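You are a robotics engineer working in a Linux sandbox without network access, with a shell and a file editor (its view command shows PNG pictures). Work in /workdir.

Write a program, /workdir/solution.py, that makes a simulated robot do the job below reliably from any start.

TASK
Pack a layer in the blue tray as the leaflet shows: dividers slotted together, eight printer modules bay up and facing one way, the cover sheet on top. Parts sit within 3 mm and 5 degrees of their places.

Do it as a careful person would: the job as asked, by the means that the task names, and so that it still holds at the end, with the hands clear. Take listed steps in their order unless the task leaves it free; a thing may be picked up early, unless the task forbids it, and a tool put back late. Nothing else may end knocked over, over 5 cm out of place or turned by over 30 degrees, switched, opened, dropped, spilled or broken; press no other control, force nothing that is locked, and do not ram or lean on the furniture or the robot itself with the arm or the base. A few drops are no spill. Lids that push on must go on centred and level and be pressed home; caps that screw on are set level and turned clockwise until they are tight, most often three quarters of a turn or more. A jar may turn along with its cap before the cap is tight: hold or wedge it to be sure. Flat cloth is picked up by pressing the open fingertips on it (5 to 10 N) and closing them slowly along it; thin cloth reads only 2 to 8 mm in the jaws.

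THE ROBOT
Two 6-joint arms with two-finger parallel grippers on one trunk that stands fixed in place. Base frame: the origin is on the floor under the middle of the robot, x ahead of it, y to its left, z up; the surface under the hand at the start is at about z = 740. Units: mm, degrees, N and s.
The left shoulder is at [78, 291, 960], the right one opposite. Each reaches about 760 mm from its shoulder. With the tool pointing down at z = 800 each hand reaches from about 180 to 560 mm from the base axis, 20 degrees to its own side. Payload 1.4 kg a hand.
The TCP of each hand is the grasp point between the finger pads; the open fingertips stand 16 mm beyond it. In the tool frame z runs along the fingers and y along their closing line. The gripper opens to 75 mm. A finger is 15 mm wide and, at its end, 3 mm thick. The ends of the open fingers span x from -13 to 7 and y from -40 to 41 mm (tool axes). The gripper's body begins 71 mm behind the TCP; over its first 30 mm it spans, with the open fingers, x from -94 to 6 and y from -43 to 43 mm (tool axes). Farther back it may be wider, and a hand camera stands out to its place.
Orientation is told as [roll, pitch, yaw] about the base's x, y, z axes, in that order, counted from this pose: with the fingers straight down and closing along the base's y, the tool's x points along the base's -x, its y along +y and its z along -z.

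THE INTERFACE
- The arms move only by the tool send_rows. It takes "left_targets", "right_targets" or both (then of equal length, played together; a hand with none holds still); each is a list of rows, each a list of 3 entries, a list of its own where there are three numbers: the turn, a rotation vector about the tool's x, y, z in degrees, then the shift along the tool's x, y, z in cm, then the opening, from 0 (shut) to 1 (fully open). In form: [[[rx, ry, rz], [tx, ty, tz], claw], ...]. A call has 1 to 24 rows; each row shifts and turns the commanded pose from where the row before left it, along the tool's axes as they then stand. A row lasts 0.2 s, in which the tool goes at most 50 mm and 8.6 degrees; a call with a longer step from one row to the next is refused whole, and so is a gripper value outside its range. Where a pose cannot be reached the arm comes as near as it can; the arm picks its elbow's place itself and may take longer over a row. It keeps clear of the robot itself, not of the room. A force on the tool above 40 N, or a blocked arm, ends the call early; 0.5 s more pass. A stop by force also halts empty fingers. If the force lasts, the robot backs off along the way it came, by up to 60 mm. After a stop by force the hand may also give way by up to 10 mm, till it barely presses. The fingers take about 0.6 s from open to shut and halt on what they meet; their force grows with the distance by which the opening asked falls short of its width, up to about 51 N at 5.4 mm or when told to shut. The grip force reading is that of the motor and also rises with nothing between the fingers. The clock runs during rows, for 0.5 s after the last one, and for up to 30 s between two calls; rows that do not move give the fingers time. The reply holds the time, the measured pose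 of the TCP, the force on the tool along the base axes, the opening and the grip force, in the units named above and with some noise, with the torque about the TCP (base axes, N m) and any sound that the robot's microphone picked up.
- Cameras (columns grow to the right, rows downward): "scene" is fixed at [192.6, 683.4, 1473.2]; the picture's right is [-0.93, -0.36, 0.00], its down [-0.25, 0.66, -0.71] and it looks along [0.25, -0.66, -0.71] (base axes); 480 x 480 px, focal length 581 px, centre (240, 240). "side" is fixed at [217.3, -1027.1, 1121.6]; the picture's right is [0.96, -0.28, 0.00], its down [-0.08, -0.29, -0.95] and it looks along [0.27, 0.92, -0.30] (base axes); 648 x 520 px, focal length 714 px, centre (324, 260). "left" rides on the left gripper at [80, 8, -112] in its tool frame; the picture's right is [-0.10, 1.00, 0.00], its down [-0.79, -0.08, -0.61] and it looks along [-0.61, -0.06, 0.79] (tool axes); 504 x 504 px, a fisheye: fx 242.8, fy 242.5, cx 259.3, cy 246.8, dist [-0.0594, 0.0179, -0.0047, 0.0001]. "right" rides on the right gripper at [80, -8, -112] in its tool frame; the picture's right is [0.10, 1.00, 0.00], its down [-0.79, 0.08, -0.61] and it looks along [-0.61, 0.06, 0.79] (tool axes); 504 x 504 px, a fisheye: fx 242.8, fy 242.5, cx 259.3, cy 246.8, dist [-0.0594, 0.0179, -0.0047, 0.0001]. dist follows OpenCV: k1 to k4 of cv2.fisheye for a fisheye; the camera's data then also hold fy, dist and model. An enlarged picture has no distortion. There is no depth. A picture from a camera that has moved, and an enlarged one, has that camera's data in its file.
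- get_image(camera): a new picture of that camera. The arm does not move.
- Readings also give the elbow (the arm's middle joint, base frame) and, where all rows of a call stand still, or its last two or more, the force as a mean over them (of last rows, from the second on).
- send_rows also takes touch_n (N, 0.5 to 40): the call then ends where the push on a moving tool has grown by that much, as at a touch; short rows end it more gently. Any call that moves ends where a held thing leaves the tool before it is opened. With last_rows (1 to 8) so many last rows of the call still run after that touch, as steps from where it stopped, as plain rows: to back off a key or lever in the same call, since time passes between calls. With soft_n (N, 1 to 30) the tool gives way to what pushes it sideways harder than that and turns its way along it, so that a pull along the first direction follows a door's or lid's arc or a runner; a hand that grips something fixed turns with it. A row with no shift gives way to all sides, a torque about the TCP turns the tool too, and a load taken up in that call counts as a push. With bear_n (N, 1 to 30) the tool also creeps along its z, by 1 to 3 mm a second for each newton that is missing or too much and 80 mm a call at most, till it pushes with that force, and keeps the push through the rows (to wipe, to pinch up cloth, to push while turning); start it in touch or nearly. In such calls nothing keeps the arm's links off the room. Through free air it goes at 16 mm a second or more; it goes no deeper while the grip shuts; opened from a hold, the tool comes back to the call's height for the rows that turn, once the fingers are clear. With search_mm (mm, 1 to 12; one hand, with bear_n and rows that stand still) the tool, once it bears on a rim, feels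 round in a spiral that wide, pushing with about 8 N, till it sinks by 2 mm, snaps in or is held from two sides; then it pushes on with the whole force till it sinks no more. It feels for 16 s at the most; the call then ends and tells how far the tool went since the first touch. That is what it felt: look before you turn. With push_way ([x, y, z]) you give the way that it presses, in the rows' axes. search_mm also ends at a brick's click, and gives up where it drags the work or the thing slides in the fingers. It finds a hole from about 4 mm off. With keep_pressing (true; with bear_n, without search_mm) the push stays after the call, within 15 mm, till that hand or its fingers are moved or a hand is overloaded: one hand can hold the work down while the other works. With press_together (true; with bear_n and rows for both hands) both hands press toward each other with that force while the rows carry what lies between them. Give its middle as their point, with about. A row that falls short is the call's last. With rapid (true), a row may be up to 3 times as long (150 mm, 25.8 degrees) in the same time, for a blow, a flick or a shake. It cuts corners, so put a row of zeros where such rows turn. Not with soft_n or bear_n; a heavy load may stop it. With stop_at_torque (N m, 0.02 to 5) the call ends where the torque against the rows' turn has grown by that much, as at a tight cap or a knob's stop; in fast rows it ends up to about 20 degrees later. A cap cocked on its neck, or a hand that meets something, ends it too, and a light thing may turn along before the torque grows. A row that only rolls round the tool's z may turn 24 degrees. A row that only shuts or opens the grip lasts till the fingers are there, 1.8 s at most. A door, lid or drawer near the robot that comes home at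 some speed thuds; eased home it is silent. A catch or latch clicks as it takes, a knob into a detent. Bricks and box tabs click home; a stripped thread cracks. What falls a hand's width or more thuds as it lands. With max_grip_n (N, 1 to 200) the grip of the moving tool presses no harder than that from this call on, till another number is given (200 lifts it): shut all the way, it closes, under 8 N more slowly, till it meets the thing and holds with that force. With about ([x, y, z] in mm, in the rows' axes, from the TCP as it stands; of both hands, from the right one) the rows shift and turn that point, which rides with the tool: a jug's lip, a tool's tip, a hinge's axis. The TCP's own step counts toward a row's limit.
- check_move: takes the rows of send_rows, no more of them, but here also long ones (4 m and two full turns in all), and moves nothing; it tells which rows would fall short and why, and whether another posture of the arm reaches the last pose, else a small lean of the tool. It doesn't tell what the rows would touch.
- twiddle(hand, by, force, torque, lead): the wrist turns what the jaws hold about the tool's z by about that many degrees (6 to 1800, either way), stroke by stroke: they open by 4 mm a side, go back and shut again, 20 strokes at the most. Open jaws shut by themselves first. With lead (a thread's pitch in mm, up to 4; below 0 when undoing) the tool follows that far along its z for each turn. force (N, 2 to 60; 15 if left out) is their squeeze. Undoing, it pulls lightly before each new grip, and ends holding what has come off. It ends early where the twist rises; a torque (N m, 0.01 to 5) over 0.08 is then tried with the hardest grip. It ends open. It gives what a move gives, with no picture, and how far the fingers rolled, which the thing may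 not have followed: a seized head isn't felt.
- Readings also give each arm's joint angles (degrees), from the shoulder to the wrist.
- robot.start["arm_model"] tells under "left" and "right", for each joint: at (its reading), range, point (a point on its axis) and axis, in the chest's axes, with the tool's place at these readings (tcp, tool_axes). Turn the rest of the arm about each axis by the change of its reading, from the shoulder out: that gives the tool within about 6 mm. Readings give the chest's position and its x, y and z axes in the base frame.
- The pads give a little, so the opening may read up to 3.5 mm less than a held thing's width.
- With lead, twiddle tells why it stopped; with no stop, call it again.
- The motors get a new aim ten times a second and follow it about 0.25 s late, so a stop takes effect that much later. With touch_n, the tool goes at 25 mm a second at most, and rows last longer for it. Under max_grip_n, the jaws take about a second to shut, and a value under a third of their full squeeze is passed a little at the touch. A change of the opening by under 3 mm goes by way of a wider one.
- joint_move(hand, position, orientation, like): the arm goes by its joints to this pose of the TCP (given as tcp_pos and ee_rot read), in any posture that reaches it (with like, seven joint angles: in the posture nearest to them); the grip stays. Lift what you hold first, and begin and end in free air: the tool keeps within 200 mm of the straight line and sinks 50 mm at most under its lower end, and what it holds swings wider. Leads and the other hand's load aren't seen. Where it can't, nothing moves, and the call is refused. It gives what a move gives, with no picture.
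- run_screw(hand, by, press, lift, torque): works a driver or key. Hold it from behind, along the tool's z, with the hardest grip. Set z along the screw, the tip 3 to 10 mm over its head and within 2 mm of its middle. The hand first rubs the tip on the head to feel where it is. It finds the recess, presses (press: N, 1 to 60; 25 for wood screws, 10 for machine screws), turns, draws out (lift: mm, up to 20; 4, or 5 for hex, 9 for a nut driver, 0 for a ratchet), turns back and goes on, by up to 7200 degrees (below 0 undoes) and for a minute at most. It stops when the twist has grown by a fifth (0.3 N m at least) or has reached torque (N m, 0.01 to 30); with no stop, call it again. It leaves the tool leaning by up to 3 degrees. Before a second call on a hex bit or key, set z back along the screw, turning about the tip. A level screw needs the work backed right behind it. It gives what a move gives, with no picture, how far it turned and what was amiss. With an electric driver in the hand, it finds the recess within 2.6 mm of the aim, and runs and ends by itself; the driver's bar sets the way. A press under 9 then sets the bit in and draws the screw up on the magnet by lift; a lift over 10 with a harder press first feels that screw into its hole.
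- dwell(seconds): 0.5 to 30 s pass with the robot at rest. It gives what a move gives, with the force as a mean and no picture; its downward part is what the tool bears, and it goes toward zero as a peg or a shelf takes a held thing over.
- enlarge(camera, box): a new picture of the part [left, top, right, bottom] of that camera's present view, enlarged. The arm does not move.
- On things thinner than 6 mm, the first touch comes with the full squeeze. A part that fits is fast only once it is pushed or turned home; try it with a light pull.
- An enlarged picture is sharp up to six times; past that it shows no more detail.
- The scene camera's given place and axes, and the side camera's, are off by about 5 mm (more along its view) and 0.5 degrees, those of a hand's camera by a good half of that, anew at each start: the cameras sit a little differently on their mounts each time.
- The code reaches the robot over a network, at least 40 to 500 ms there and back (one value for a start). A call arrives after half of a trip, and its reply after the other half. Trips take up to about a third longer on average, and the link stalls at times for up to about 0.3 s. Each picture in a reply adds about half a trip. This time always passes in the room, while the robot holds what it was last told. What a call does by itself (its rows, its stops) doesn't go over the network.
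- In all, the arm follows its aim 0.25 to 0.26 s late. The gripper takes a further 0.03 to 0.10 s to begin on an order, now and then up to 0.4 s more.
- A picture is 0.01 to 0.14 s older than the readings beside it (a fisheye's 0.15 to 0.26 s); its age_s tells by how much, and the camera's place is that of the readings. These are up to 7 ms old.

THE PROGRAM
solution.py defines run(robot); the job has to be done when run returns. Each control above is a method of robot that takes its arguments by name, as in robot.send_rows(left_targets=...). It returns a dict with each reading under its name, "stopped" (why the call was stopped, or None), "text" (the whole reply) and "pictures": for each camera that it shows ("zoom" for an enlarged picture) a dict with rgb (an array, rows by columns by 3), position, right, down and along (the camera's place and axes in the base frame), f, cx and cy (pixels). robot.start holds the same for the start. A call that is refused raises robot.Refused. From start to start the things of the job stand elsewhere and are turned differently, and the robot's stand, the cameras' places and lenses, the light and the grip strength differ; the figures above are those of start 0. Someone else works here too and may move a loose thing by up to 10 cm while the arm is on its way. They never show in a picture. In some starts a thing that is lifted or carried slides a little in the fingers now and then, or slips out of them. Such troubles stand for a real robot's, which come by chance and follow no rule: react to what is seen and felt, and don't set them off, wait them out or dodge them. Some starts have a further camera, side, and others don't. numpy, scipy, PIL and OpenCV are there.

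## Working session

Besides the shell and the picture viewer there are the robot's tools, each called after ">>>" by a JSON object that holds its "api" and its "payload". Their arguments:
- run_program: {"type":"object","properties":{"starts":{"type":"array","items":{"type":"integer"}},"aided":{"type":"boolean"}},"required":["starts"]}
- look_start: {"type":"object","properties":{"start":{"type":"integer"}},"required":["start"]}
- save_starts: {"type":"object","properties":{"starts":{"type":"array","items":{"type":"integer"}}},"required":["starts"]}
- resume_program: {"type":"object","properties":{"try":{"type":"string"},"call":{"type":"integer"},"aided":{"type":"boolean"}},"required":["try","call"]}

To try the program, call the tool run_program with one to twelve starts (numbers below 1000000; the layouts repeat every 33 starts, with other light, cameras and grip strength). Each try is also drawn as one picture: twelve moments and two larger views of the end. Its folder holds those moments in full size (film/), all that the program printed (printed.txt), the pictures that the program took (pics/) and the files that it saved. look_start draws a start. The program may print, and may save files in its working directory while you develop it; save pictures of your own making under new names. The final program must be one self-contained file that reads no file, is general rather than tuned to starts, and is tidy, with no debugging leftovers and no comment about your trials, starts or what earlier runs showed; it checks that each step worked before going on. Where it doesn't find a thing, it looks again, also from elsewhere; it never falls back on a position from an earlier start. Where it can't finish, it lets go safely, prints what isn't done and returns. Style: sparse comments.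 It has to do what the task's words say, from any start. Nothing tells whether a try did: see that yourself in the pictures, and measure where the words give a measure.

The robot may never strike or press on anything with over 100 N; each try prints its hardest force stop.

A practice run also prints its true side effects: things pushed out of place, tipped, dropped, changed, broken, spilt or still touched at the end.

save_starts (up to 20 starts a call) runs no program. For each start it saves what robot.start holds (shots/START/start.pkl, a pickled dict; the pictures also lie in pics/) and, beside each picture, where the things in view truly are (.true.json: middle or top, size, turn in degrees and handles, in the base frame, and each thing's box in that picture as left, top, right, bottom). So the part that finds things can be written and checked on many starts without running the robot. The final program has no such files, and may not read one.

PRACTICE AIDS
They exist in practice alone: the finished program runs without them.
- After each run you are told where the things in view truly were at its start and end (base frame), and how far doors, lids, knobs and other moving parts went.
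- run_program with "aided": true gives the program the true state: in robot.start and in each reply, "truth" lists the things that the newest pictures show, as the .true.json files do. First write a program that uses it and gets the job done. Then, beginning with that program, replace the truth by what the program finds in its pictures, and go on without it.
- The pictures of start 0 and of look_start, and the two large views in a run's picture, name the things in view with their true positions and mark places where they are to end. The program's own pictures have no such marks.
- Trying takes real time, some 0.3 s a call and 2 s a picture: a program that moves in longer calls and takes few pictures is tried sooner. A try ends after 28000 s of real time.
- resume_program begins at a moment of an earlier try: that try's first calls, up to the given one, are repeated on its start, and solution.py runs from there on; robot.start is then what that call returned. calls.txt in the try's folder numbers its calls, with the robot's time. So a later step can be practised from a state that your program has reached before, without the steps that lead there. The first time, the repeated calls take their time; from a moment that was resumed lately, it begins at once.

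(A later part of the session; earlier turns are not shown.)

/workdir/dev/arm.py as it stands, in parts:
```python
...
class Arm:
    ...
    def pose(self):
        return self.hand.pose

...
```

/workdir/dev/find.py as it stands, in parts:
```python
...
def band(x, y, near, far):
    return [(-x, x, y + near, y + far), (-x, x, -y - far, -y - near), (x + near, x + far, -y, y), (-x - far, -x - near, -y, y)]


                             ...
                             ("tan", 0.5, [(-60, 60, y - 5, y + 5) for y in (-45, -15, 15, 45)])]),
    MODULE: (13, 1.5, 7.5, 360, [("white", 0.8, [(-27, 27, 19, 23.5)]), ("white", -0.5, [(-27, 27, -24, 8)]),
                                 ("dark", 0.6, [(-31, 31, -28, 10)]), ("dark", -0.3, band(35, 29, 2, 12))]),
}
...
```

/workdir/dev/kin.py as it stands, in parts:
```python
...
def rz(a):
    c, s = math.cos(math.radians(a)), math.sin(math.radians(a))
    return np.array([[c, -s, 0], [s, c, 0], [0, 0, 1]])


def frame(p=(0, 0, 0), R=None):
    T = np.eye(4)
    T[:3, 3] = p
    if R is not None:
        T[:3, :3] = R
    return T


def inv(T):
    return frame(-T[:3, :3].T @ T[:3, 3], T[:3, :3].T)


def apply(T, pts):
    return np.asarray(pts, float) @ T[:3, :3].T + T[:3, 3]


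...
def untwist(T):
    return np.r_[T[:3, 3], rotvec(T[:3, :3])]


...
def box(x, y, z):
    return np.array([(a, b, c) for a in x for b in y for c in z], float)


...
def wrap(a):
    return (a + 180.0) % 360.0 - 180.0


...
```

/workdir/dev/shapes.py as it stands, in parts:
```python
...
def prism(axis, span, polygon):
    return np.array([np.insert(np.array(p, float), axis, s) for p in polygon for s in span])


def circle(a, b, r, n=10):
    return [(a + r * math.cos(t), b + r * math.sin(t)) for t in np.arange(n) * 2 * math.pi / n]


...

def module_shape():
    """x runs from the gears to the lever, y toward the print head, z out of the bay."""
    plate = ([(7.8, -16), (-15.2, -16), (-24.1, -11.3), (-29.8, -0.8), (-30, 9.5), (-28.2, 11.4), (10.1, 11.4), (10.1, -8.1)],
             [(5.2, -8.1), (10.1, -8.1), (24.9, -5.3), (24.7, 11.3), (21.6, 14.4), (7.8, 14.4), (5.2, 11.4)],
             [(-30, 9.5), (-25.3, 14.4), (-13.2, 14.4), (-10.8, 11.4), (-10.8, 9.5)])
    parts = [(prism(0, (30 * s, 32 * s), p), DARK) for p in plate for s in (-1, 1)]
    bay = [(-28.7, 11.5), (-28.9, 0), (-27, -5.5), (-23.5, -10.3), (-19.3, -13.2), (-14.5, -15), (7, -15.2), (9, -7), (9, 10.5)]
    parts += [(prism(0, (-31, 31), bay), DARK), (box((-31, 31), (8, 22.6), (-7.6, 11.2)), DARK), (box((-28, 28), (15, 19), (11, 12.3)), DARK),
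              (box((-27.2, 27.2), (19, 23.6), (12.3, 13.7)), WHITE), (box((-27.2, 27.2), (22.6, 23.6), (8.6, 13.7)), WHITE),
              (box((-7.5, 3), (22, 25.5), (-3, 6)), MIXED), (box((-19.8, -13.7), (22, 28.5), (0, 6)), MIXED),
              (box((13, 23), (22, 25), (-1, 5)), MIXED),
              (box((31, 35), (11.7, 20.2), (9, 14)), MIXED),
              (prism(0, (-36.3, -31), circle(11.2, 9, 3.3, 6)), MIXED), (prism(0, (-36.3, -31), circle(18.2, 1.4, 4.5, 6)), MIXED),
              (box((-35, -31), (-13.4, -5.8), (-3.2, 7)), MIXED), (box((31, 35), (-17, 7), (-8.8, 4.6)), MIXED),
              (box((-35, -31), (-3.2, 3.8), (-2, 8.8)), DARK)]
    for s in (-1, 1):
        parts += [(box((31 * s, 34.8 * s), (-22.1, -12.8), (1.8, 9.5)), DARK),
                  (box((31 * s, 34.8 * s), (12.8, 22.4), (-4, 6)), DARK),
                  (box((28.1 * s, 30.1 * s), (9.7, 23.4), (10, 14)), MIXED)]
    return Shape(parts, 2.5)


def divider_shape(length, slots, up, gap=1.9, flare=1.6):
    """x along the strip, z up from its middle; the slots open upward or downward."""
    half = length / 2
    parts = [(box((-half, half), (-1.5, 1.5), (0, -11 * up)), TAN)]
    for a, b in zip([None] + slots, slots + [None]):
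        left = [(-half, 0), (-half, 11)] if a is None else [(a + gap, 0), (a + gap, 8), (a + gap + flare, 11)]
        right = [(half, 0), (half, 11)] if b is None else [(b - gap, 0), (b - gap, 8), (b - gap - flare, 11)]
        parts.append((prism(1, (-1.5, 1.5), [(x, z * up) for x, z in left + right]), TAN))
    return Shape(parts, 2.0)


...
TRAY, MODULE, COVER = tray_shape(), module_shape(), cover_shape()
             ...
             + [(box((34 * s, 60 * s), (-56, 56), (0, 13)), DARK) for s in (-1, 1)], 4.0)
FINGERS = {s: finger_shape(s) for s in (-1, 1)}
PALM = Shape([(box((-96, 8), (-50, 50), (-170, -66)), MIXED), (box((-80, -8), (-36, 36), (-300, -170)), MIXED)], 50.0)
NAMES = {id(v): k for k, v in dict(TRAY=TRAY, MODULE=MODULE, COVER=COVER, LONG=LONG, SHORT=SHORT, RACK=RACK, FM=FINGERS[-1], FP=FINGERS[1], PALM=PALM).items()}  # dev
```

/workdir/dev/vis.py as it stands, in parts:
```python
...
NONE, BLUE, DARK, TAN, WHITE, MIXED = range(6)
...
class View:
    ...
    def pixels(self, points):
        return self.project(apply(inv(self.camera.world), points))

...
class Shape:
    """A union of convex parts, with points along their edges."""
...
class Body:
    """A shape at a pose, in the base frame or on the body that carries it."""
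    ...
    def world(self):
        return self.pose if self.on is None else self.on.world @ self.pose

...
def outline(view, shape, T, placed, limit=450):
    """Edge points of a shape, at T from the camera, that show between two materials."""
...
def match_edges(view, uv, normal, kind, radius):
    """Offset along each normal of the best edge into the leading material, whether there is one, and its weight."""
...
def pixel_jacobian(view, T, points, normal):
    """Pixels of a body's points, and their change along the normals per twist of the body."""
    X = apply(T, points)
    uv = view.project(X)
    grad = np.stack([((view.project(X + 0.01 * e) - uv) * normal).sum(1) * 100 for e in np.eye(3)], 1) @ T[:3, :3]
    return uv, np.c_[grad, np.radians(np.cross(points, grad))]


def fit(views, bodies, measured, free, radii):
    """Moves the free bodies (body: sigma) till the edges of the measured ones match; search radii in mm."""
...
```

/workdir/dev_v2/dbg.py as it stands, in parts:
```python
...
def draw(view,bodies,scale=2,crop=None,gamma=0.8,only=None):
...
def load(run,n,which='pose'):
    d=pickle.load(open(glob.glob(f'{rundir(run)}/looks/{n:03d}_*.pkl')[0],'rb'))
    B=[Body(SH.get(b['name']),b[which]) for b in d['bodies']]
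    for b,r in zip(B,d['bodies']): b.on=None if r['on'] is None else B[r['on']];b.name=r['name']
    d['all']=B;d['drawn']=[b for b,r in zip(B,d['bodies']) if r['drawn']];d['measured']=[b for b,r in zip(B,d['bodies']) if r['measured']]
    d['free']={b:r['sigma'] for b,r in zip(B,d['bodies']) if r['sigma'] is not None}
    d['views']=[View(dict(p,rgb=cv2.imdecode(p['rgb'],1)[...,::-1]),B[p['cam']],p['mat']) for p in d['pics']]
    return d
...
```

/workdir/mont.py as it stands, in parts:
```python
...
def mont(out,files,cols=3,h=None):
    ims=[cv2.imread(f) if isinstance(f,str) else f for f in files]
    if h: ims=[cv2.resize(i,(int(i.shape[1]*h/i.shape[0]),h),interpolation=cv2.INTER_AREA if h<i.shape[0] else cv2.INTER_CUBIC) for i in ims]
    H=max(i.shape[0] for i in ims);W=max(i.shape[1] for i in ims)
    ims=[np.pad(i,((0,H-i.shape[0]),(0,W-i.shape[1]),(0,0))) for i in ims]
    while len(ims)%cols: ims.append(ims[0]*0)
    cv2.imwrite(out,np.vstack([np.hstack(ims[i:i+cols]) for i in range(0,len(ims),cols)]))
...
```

```bash
cd /workdir; cat > dev/fitmod.py <<'E'
import sys;sys.path.insert(0,'/workdir/dev')
from dbg import *
from shapes import prism,circle
S0,O0=1.026,np.array([0.48,-1.2,-0.65])
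TH={}
def parts(th):
    def p(n,v,ax):
        if n not in th: th[n]=(v-(O0[ax] if ax>0 else 0))*S0
        return th[n]
    def q(n,y,z): return (p(n+'y',y,1),p(n+'z',z,2))
    def X(n,v): return p(n,v,0)
    def Y(n,v): return p(n,v,1)
    def Z(n,v): return p(n,v,2)
    zb,zt,zm=Z('zb',-16),Z('zt',14.4),Z('zm',11.4)
    A,B,C,D,E=(Y('Ay',7.8),zb),(Y('By',-15.2),zb),q('C',-24.1,-11.3),q('D',-29.8,-.8),q('E',-30,9.5)
    F,G,H,I,J,K=(Y('Fy',-25.3),zt),(Y('Gy',-13.2),zt),(Y('Hy',-10.8),zm),(Y('Iy',5.2),zm),(Y('Jy',7.8),zt),(Y('Ky',21.6),zt)
    L,M,N=q('L',24.7,11.3),q('M',24.9,-5.3),q('N',10.1,-8.1)
    xi,xo=X('xi',30),X('xo',32)
    plate=([A,B,C,D,E,H,(N[0],zm),N],[N,M,L,K,J,I],[E,F,G,H])
    out=[(prism(0,(xi*s,xo*s),pl),DARK) for pl in plate for s in(-1,1)]
    bay=[q('b0',-28.7,11.5),q('b1',-28.9,0),q('b2',-27,-5.5),q('b3',-23.5,-10.3),q('b4',-19.3,-13.2),q('b5',-14.5,-15),q('b6',7,-15.2),q('b7',9,-7),q('b8',9,10.5)]
    xb,y0,y1,z1,z0=X('xbar',27.2),Y('bar0',19),Y('bar1',23.6),Z('bartop',13.7),Z('barlow',8.6)
    out+=[(prism(0,(-xi-1,xi+1),bay),DARK),(box((-xi-1,xi+1),(8,Y('hy',22.6)),(Z('hz',-7.6),10.5)),DARK),
          (box((-xb,xb),(y0,y1-1),(10,z1-.2)),DARK),(box((-xb,xb),(y0,y1),(z1-.2,z1)),WHITE),(box((-xb,xb),(y1-1,y1),(z0,z1)),WHITE),
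          (box((-7.5,3),(22,27.5),(-2.5,7)),MIXED),(box((-20.5,-14),(22,30),(0,7)),MIXED),(box((13,24),(22,27),(-.5,6)),MIXED),
          (box((xo,X('lx',35)),(Y('ly0',11.7),Y('ly1',20.2)),(Z('lz0',9),Z('lz1',14))),WHITE),
          (prism(0,(-37.5,-32),circle(12.7,9.9,3.5,6)),MIXED),(prism(0,(-37.5,-32),circle(19.9,2.1,4.8,6)),MIXED),
          (box((-36,-32),(-12.5,-4.7),(-2.6,7.9)),MIXED),(box((32,36),(-16.2,8.4),(-8.4,5.4)),MIXED),(box((-35,-20),(14,24),(-9,-4)),MIXED),
          (box((-X('Bx',35),-xi),(Y('By0',-3.2),Y('By1',3.8)),(Z('Bz0',-2),Z('Bz1',8.8))),DARK)]
    for s in(-1,1):
        out+=[(box((xi*s,X('Ax',34.8)*s),(Y('Ay0',-22.1),Y('Ay1',-12.8)),(Z('Az0',1.8),Z('Az1',9.5))),DARK),
              (box((xi*s,X('Cx',34.8)*s),(Y('Cy0',12.8),Y('Cy1',22.4)),(Z('Cz0',-4),Z('Cz1',6))),DARK),
              (box((28.8*s,30.9*s),(11,25.2),(11,15)),MIXED)]
    return out
def flatv(th): return np.vstack([v for v,_ in parts(th)])
def track(sh,th):
    V=flatv(th);names=list(th);dV=np.stack([flatv({**th,n:th[n]+1})-V for n in names],-1)
    segs=[];o=0
    for v,_ in parts(th):
        segs+=[(o+a,o+b) for a in range(len(v)) for b in range(a)];o+=len(v)
    a,b=np.array(segs).T;d=V[b]-V[a];L=np.linalg.norm(d,axis=1)+1e-9;out={}
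    for p,t in zip(sh.point,sh.tangent):
        s=np.clip(((p-V[a])*d).sum(1)/L**2,0,1);e=np.linalg.norm(V[a]+s[:,None]*d-p,axis=1)+1-np.abs(d@t)/L;k=e.argmin()
        out[p.tobytes()]=dV[a[k]]*(1-s[k])+dV[b[k]]*s[k]
    return names,out
def tray_truth(truth):
    t=[t for t in truth if 'layer tray' in t['name']];return frame([*t[0]['centre'][:2],740],rz(t[0]['yaw']%180-180))
if __name__=='__main__':
    idx=pickle.load(open('dev/idx.pkl','rb'));data=[];rng=np.random.default_rng(0)
    def rescale(h,m):
        eye=h['views'][0].camera.world[:3,3];W=m.world@frame(O0);W[:3,3]=eye+S0*(W[:3,3]-eye);m.pose=m.pose@inv(m.world)@W
    for i,j in pickle.load(open('dev/pairs.pkl','rb')):
        h=load(i['run'],i['n']);m=h['measured'][0];d=load(j['run'],j['n']);tray=[x for x in d['measured'] if x.name=='TRAY'][0]
        c=apply(inv(d['views'][0].camera.world)@tray.world@inv(tray_truth(d['truth'])),j['truth']['centre']);rescale(h,m);data.append((h,m,c))
    c=[i for i in idx if i['tag']=='module' and np.linalg.norm(i['err'])<25 and abs(i['yaw'])<4 and i['truth']['centre'][2]!=760]
    for az in range(0,360,30):
        k=[i for i in c if abs(wrap(np.degrees(np.arctan2(i['eye'][1],i['eye'][0]))-az))<15];k.sort(key=lambda i:np.linalg.norm(i['eye'])+rng.uniform(0,60))
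        for i in k[:9]:
            h=load(i['run'],i['n']);m=h['measured'][0];rescale(h,m);data.append((h,m,None))
    th={};parts(th);th0=dict(th)
    for it in range(5):
        sh=Shape(parts(th),2.5);names,dP=track(sh,th);n=len(names)
        H=np.eye(n)/1.0**2;g=(np.array([th0[k]-th[k] for k in names]))/1.0**2;sc=[];ce=[]
        for h,m,c in data:
            m.shape=sh;v=h['views'][0];B=[b for b in h['drawn'] if b.name!='MODULE' or b is m]
            fit([v],B,[m],{m:np.array([9,9,9,9,9,9.])},(3,1.8,1.2) if it==0 else (1.5,1.2));sc.append(m.score)
            if m.score<.6: continue
            C=inv(v.camera.world);T=C@m.world
            pts,uv,nor,kind,reach=outline(v,sh,T,[(b.shape,C@b.world) for b in B])
            e,ok,w=match_edges(v,uv,nor,kind,2.0*v.f[0]/reach);_,own=pixel_jacobian(v,T,pts,nor);k=reach/v.f[0]
            e=e*k;own=own*k[:,None];Jt=np.einsum('nk,nkp->np',own[:,:3],np.array([dP[p.tobytes()] for p in pts]))
            w=w*ok/(0.3**2+e**2)/10;J=np.c_[Jt,own];Hh=(J.T*w)@J;gg=J.T@(w*e)
            if c is not None:
                r=apply(inv(T),c);ce.append(r);ww=1/(0.9**2+r@r/3);Hh[n:n+3,n:n+3]+=np.eye(3)*ww;gg[n:n+3]+=ww*r
            Q=np.linalg.inv(Hh[n:,n:]+1e-4*np.eye(6));H+=Hh[:n,:n]-Hh[:n,n:]@Q@Hh[n:,:n];g+=gg[:n]-Hh[:n,n:]@Q@gg[n:]
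        x=np.linalg.solve(H,g);print(it,np.percentile(sc,[10,25,50,75]),np.median(ce,0),np.median(np.abs(ce),0),np.abs(x).max(),flush=True)
        for k,d in zip(names,x): th[k]+=d
    sd=np.sqrt(np.diag(np.linalg.inv(H)))
    print(' '.join('%s=%.1f(%+.1f%s)'%(k,th[k],th[k]-th0[k],'?' if s>.5 else '') for k,s in zip(names,sd)));pickle.dump(th,open('dev/th.pkl','wb'))
    ims=[]
    for h,m,c in data[len(data)-108::9]:
        m.shape=Shape(parts(th),2.5);v=h['views'][0];B=[b for b in h['drawn'] if b.name!='MODULE' or b is m];fit([v],B,[m],{m:np.array([9.]*6)},(3,1.8,1.2));uv=v.pixels(m.corners)
        ims.append(draw(v,B,2,[*uv.min(0),*uv.max(0)],0.6,only=[m]))
    mont('m.png',ims,4,460)
E
time python dev/fitmod.py
```

```text
0 [0.5  0.65 0.8  0.85] [ 0.26 -0.06 -0.02] [0.39 0.76 0.58] 0.9050647556727631
1 [0.53 0.7  0.81 0.86] [0.18 0.01 0.03] [0.5  0.66 0.45] 0.3617671689330457
2 [0.56 0.72 0.82 0.86] [ 0.15 -0.01  0.09] [0.48 0.67 0.42] 0.19375190185965974
3 [0.57 0.74 0.81 0.86] [ 0.13 -0.04  0.11] [0.49 0.68 0.41] 0.12876384188472303
4 [0.57 0.74 0.81 0.87] [ 0.14 -0.04  0.11] [0.51 0.69 0.43] 0.06778454449671825
zb=-16.1(-0.4) zt=15.7(+0.2) zm=12.2(-0.2) Ay=9.0(-0.2) By=-14.7(-0.4) Cy=-23.7(-0.2) Cz=-11.3(-0.4) Dy=-29.7(-0.4) Dz=-0.3(-0.2) Ey=-29.8(-0.2) Ez=10.6(+0.2) Fy=-24.8(-0.1) Gy=-12.8(-0.5) Hy=-10.0(-0.1) Iy=6.3(-0.3) Jy=9.1(-0.1) Ky=23.1(-0.3) Ly=26.5(-0.1) Lz=12.7(+0.4) My=26.3(-0.4) Mz=-5.1(-0.4) Ny=11.5(-0.1) Nz=-7.3(+0.3?) xi=31.1(+0.4) xo=32.8(-0.0) b0y=-28.9(-0.6) b0z=10.8(-1.7) b1y=-28.6(-0.2) b1z=0.6(-0.1?) b2y=-26.0(+0.5) b2z=-5.6(-0.6?) b3y=-22.6(+0.2?) b3z=-10.1(-0.2?) b4y=-18.3(+0.2?) b4z=-13.0(-0.2) b5y=-13.6(+0.0?) b5z=-14.7(+0.0?) b6y=8.4(+0.0?) b6z=-14.9(+0.0?) b7y=10.5(+0.0?) b7z=-6.5(+0.0?) b8y=10.5(+0.0?) b8z=11.4(+0.0?) xbar=27.7(-0.2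) bar0=20.6(-0.1) bar1=25.5(+0.0) bartop=14.8(+0.1) barlow=10.0(+0.5) hy=24.7(+0.2) hz=-7.6(-0.5) lx=35.7(-0.2) ly0=13.3(+0.0) ly1=21.8(-0.1) lz0=9.3(-0.6) lz1=15.0(-0.1) Bx=35.9(-0.0) By0=-2.2(-0.2) By1=4.9(-0.2) Bz0=-1.3(+0.1?) Bz1=9.6(-0.1) Ax=35.9(+0.2) Ay0=-21.8(-0.4) Ay1=-12.1(-0.2) Az0=3.0(+0.5) Az1=10.5(+0.1) Cx=35.8(+0.1) Cy0=14.2(-0.2) Cy1=23.9(-0.3) Cz0=-3.2(+0.3) Cz1=7.6(+0.8)
real	0m56.349s
user	0m54.599s
sys	0m6.941s
```

View /workdir/m.png

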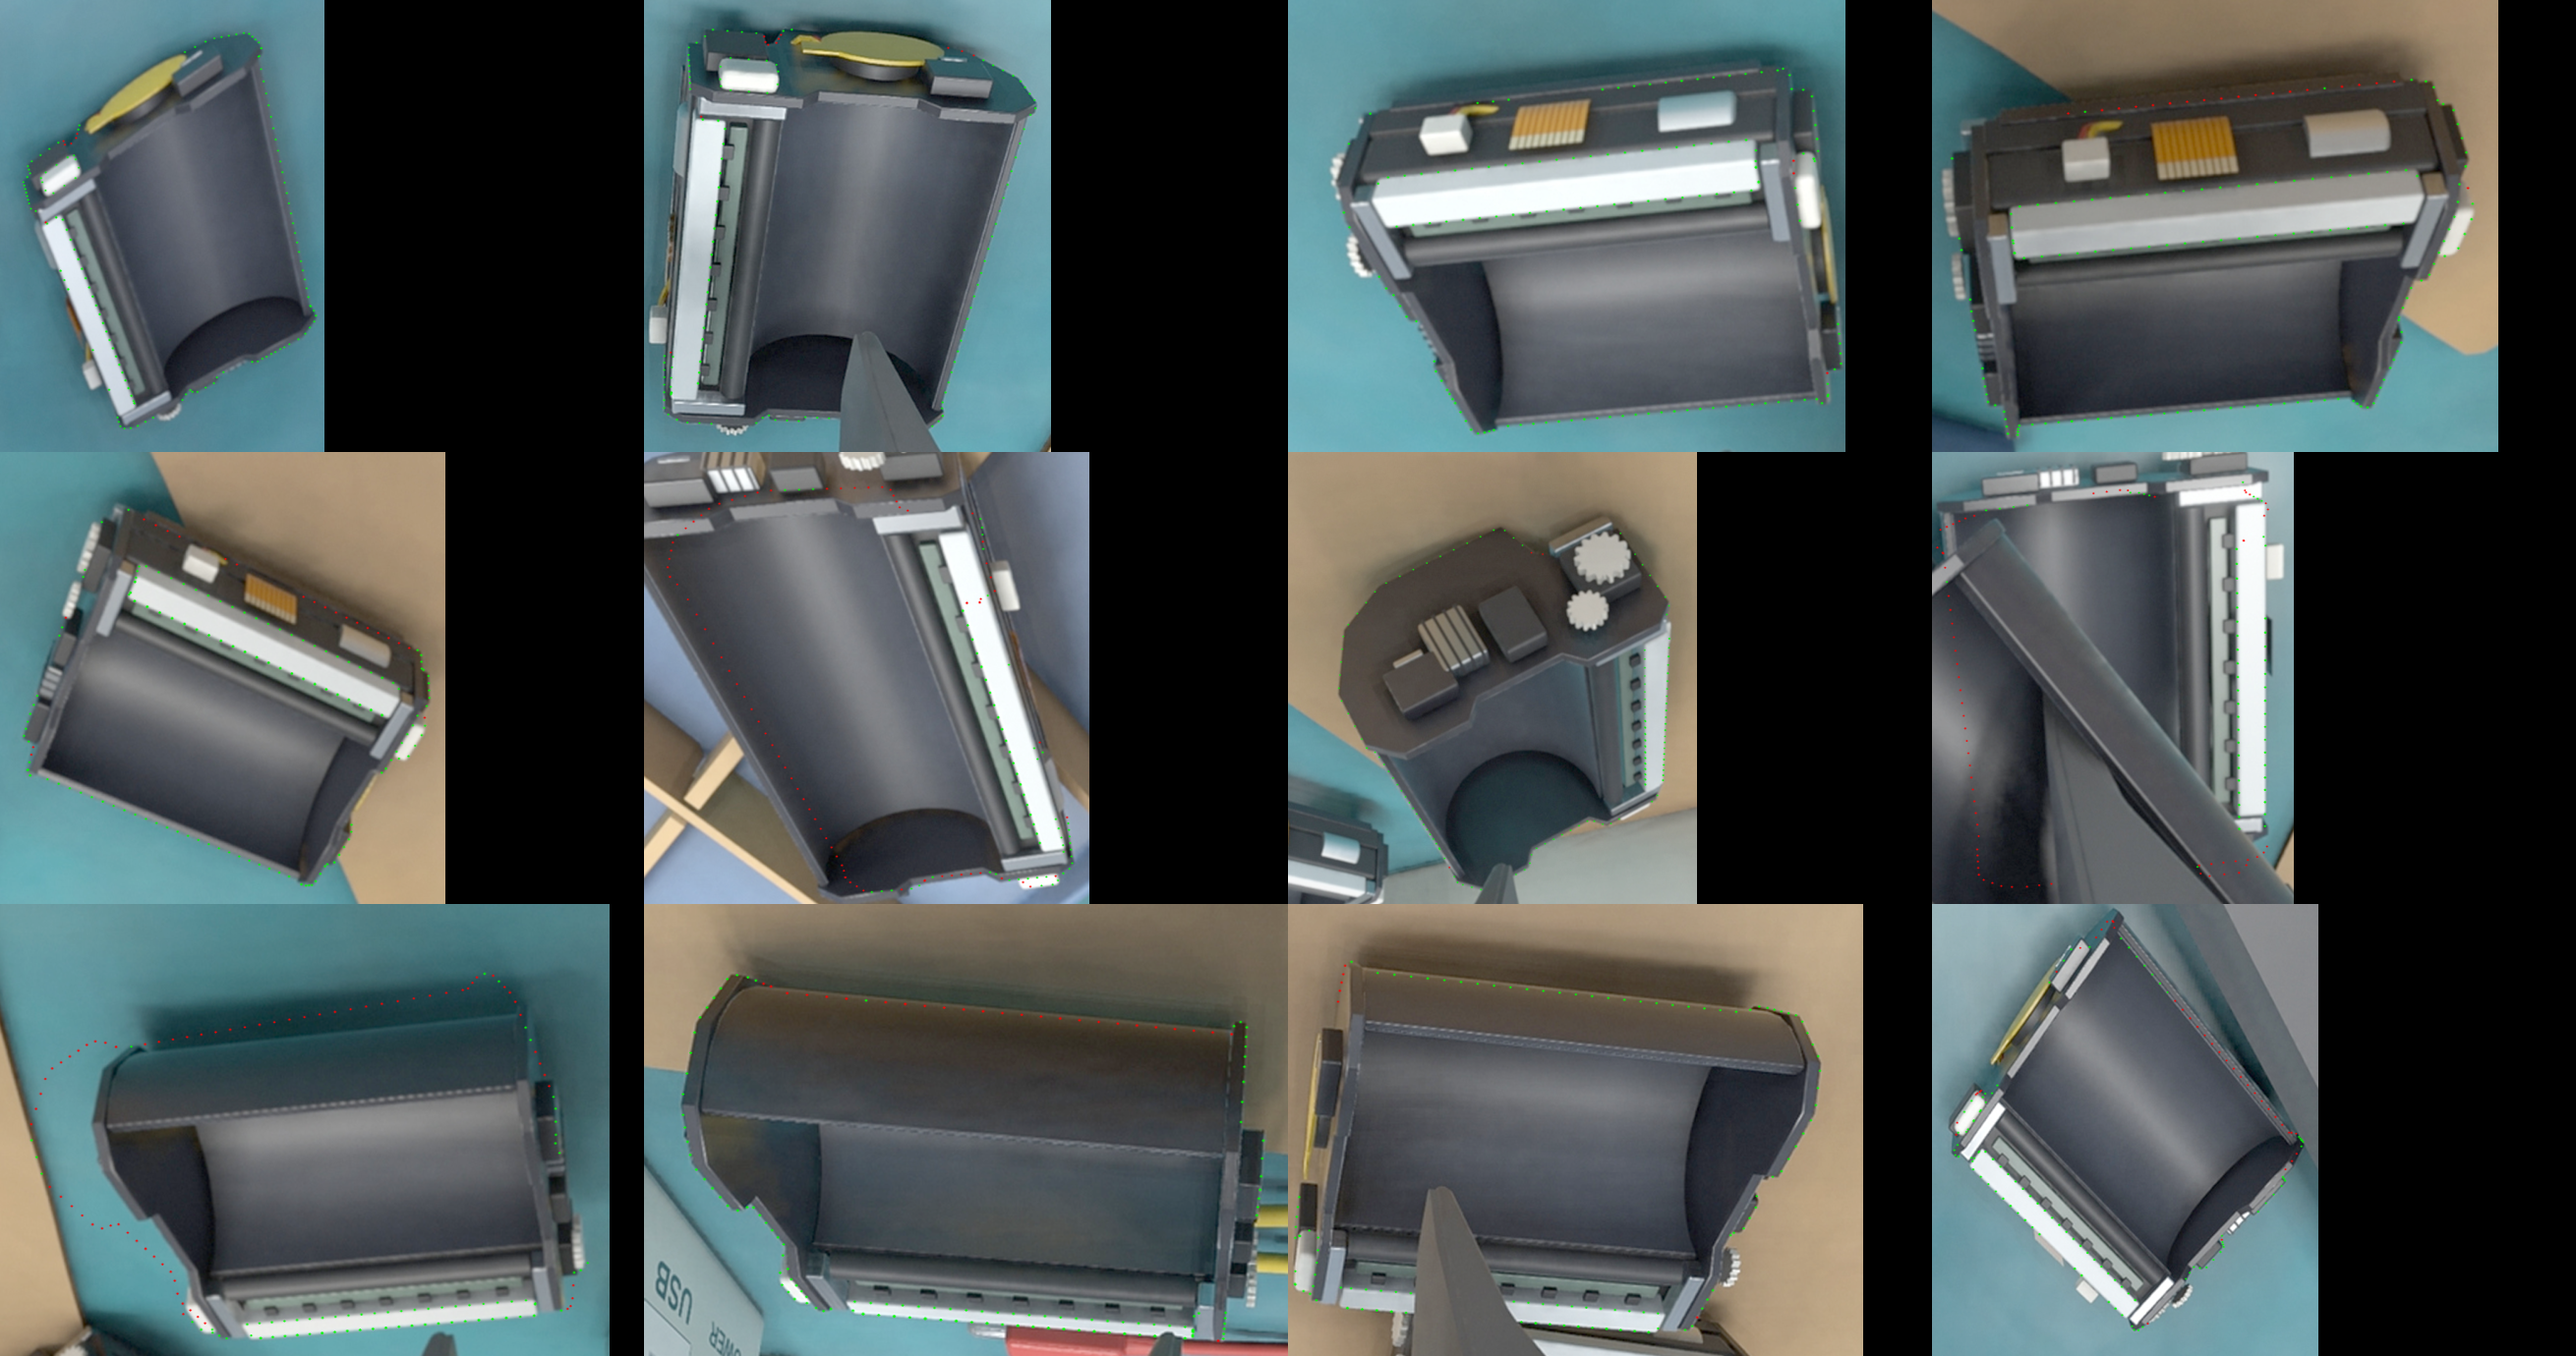

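```bash
cd /workdir; python - <<'E'
import re
s=open('dev/shapes.py').read()
a=s.index('def module_shape');b=s.index('def divider_shape')
s=s[:a]+'''def module_shape():
    """x runs from the gears to the lever, y toward the print head, z out of the bay."""
    plate = ([(9, -16), (-14.7, -16), (-23.7, -11.3), (-29.7, -0.3), (-29.8, 10.6), (-10, 12.2), (11.5, 12.2), (11.5, -7.3)],
             [(11.5, -7.3), (26.3, -5.1), (26.5, 12.7), (23.1, 15.7), (9.1, 15.7), (6.3, 12.2)],
             [(-29.8, 10.6), (-24.8, 15.7), (-12.8, 15.7), (-10, 12.2)])
    bay = [(-28.9, 10.8), (-28.6, 0.6), (-26, -5.6), (-22.6, -10.1), (-18.3, -13), (-13.6, -14.7), (8.4, -14.9), (10.5, 10.5)]
    boxes = [((-32, 32), (8, 24.7), (-7, 10.5), DARK), ((-27.7, 27.7), (20.6, 24.5), (10, 14.6), DARK),
             ((-27.7, 27.7), (20.6, 25.5), (14.6, 14.8), WHITE), ((-27.7, 27.7), (24.5, 25.5), (10, 14.8), WHITE),
             ((32.8, 35.7), (13.3, 21.8), (9.3, 15), WHITE), ((-35.9, -31), (-2.2, 4.9), (-1.3, 9.6), DARK),
             ((-7.5, 3), (22, 27.5), (-2.5, 7), MIXED), ((-20.5, -14), (22, 30), (0, 7), MIXED), ((13, 24), (22, 27), (-0.5, 6), MIXED),
             ((-36, -32), (-12.5, -4.7), (-2.6, 7.9), MIXED), ((32, 36), (-16.2, 8.4), (-8.4, 5.4), MIXED),
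             ((-35, 31), (12, 25), (-9.5, -6), MIXED)]
    for s in (-1, 1):
        boxes += [((31 * s, 35.9 * s), (-21.8, -12.1), (3, 10.5), DARK), ((31 * s, 35.8 * s), (14.2, 23.9), (-3.2, 7.6), DARK),
                  ((28.8 * s, 30.9 * s), (11, 25.2), (11, 15), MIXED)]
    parts = [(prism(0, (31.1 * s, 32.8 * s), p), DARK) for p in plate for s in (-1, 1)] + [(prism(0, (-32, 32), bay), DARK)]
    parts += [(prism(0, (-37, -32), circle(*gear, 6)), MIXED) for gear in ((12.7, 9.9, 3.5), (19.9, 2.1, 4.8))]
    return Shape(parts + [(box(x, y, z), material) for x, y, z, material in boxes], 2.5)


'''+s[b:]
s=s.replace('''FINGERS = {''','''SHADE = Shape([(box((-40, 40), (-34, 34), (-17, -1)), MIXED)], 50.0)
FINGERS = {''').replace('PALM=PALM)','PALM=PALM, SHADE=SHADE)')
open('dev/shapes.py','w').write(s)
s=open('dev/find.py').read()
s=s.replace('''    MODULE: (13, 1.5, 7.5, 360, [("white", 0.8, [(-27, 27, 19, 23.5)]), ("white", -0.5, [(-27, 27, -24, 8)]),
                                 ("dark", 0.6, [(-31, 31, -28, 10)]), ("dark", -0.3, band(35, 29, 2, 12))]),''','''    MODULE: (14, 1.5, 7.5, 360, [("white", 0.8, [(-28, 28, 20.5, 25.5)]), ("white", -0.5, [(-28, 28, -24, 9)]),
                                 ("dark", 0.6, [(-32, 32, -28, 11)]), ("dark", -0.3, band(36, 30, 2, 12))]),''')
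open('dev/find.py','w').write(s)
E
cat > dev/cellfit.py <<'E'
import sys;sys.path.insert(0,'/workdir/dev')
from dbg import *
from shapes import *
from fitmod import tray_truth
CELLS=[frame([x,y,20]) for y in (35,-35) for x in (123,41,-41,-123)]
def setup(i):
    d=load(i['run'],i['n']);T=tray_truth(d['truth']);tray=[x for x in d['measured'] if x.name=='TRAY'][0];m=[x for x in d['measured'] if x.name=='MODULE'][0]
    B=[b for b in d['drawn'] if b.name!='MODULE'];tr=None
    for t in d['truth']:
        if 'printer' in t['name']:
            P=inv(T)@frame(t['centre'],rz(t['yaw']))
            if t is not None and t['centre']==i['truth']['centre']: tr=P
            elif np.all(np.abs(P[:2,3])<(170,80)): o=Body(MODULE,P,tray);B+=[o,Body(SHADE,np.eye(4),o)]
    return d,tray,m,B+[m,Body(SHADE,np.eye(4),m)],tr
if __name__=='__main__':
    idx=pickle.load(open('dev/idx.pkl','rb'));E=[];ims=[]
    for i in idx:
        if i['tag']!='packed' or i['run'].endswith('101') or i['truth']['tilt']>3: continue
        d,tray,m,B,tr=setup(i);k=int(np.argmin([np.linalg.norm(c[:3,3]-tr[:3,3]) for c in CELLS]))
        m.pose=CELLS[k].copy();free=dict(d['free']);free[m]=np.array([3,3,float(sys.argv[1]),float(sys.argv[2]),float(sys.argv[2]),4.])
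        fit(d['views'],B,d['measured'],free,(5,3,1.8,1.2));e=untwist(inv(tr)@m.pose);E.append(np.r_[e,m.shares[:2],tray.shares[:2]])
        if m.score<.7 or np.abs(e[:2]).max()>1.8 or len(E)%25==0:
            print(i['run'],i['n'],k,E[-1],m.seen)
            if len(ims)<8: v=d['views'][1];uv=v.pixels(m.corners);ims.append(draw(v,B,2,[*uv.min(0)-20,*uv.max(0)+20],0.6,only=[m]))
    E=np.array(E);print(len(E),'\n',np.percentile(E,[5,50,95],axis=0));mont('m.png',ims,4,460)
E
python dev/cellfit.py 2 4 | tail -30
```

```text
019_start102 291 0 [ 1.31 -2.29  0.66  0.73 -0.28 -0.85  0.8   0.95  0.92  0.47] 227
019_start102 1194 2 [ 1.19 -2.04  1.37  0.23 -1.1  -1.91  0.7   0.94  0.92  0.82] 226
019_start102 2501 4 [-1.6  -0.77  0.31 -1.02 -1.12 -0.82  0.58  0.74  0.89  0.79] 205
019_start102 3234 6 [ 0.73 -2.61  1.22  0.36 -0.45 -1.11  0.76  0.95  0.95  0.96] 215
019_start102 3266 6 [ 1.38 -3.41  3.01 -0.15 -0.79 -0.82  0.65  0.95  0.9   0.95] 219
019_start107 126 0 [ 0.66 -1.52  1.72 -0.63 -0.95 -0.22  0.68  0.93  0.89  0.89] 191
019_start107 672 4 [-0.04 -2.88  1.39  0.81 -0.6  -0.67  0.81  0.96  0.92  0.97] 220
019_start112 807 3 [ 0.44 -2.1   1.12  0.04 -0.24 -0.32  0.86  0.98  0.91  0.9 ] 219
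019_start112 1323 4 [-0.6  -2.4   0.61  0.27  0.03  0.07  0.98  0.97  0.77  0.91] 220
019_start112 2375 6 [-0.3  -0.56 -0.05  1.72  0.92  0.64  0.58  0.93  0.7   0.74] 226
019_start120 507 0 [-0.2  -0.6   1.48 -0.5  -0.84 -0.26  0.7   0.96  0.9   0.97] 187
019_start120 833 1 [0.48 0.09 0.47 0.83 0.31 0.14 0.67 0.96 0.92 0.69] 231
019_start120 1010 1 [ 0.42 -1.5   2.32 -0.6   0.45  0.13  0.67  0.96  0.95  0.94] 208
019_start120 1296 1 [ 0.9  -0.32  0.75  0.25 -0.1  -0.56  0.68  0.96  0.89  0.97] 199
019_start120 1316 1 [ 1.08 -2.    2.07  0.05 -0.71 -0.9   0.67  0.94  0.95  0.96] 217
019_start120 1375 1 [ 0.23 -0.65  0.83 -0.09 -0.14 -0.54  0.83  0.96  0.9   0.97] 180
019_start120 1454 1 [-0.43 -1.86  2.41 -0.    0.88  0.96  0.67  0.97  0.95  0.93] 212
019_start120 1465 2 [-4.07 -1.03 -0.36 -1.44  1.13  0.27  0.31  0.89  0.92  0.97] 136
019_start120 1664 3 [-0.22 -1.55  0.46  0.68  0.31  0.96  0.69  0.95  0.98  0.91] 223
019_start120 1694 3 [-0.31 -0.47 -0.62  0.47  0.54  1.34  0.59  0.96  0.98  0.87] 218
019_start120 1725 3 [-1.14 -1.18 -0.24  0.22  0.03  0.66  0.66  0.96  0.98  0.86] 213
019_start120 2840 0 [ 1.05 -1.9   2.05 -0.68 -1.07 -0.87  0.76  0.95  0.98  0.96] 211
019_start120 2866 0 [ 0.63 -1.63  1.57  0.42  0.48  0.1   0.81  0.96  0.97  0.97] 215
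019_start99 757 3 [ 0.77 -1.19  0.23 -0.04  1.73  2.57  0.6   0.95  0.89  0.67] 215
019_start99 972 4 [-2.12  0.98  2.32  0.25 -1.36  0.06  0.85  0.91  0.5   0.92] 193
019_start99 3381 7 [ 0.78 -2.34  0.57 -0.15 -0.27  0.49  0.87  0.98  0.88  0.88] 183
85 
 [[-0.94 -2.39  0.03 -0.68 -1.24 -1.2   0.61  0.9   0.75  0.7 ]
 [ 0.42 -0.9   0.9   0.22 -0.17 -0.08  0.79  0.96  0.93  0.95]
 [ 1.17  0.03  2.27  0.83  1.34  1.01  0.94  0.98  0.98  0.98]]
```

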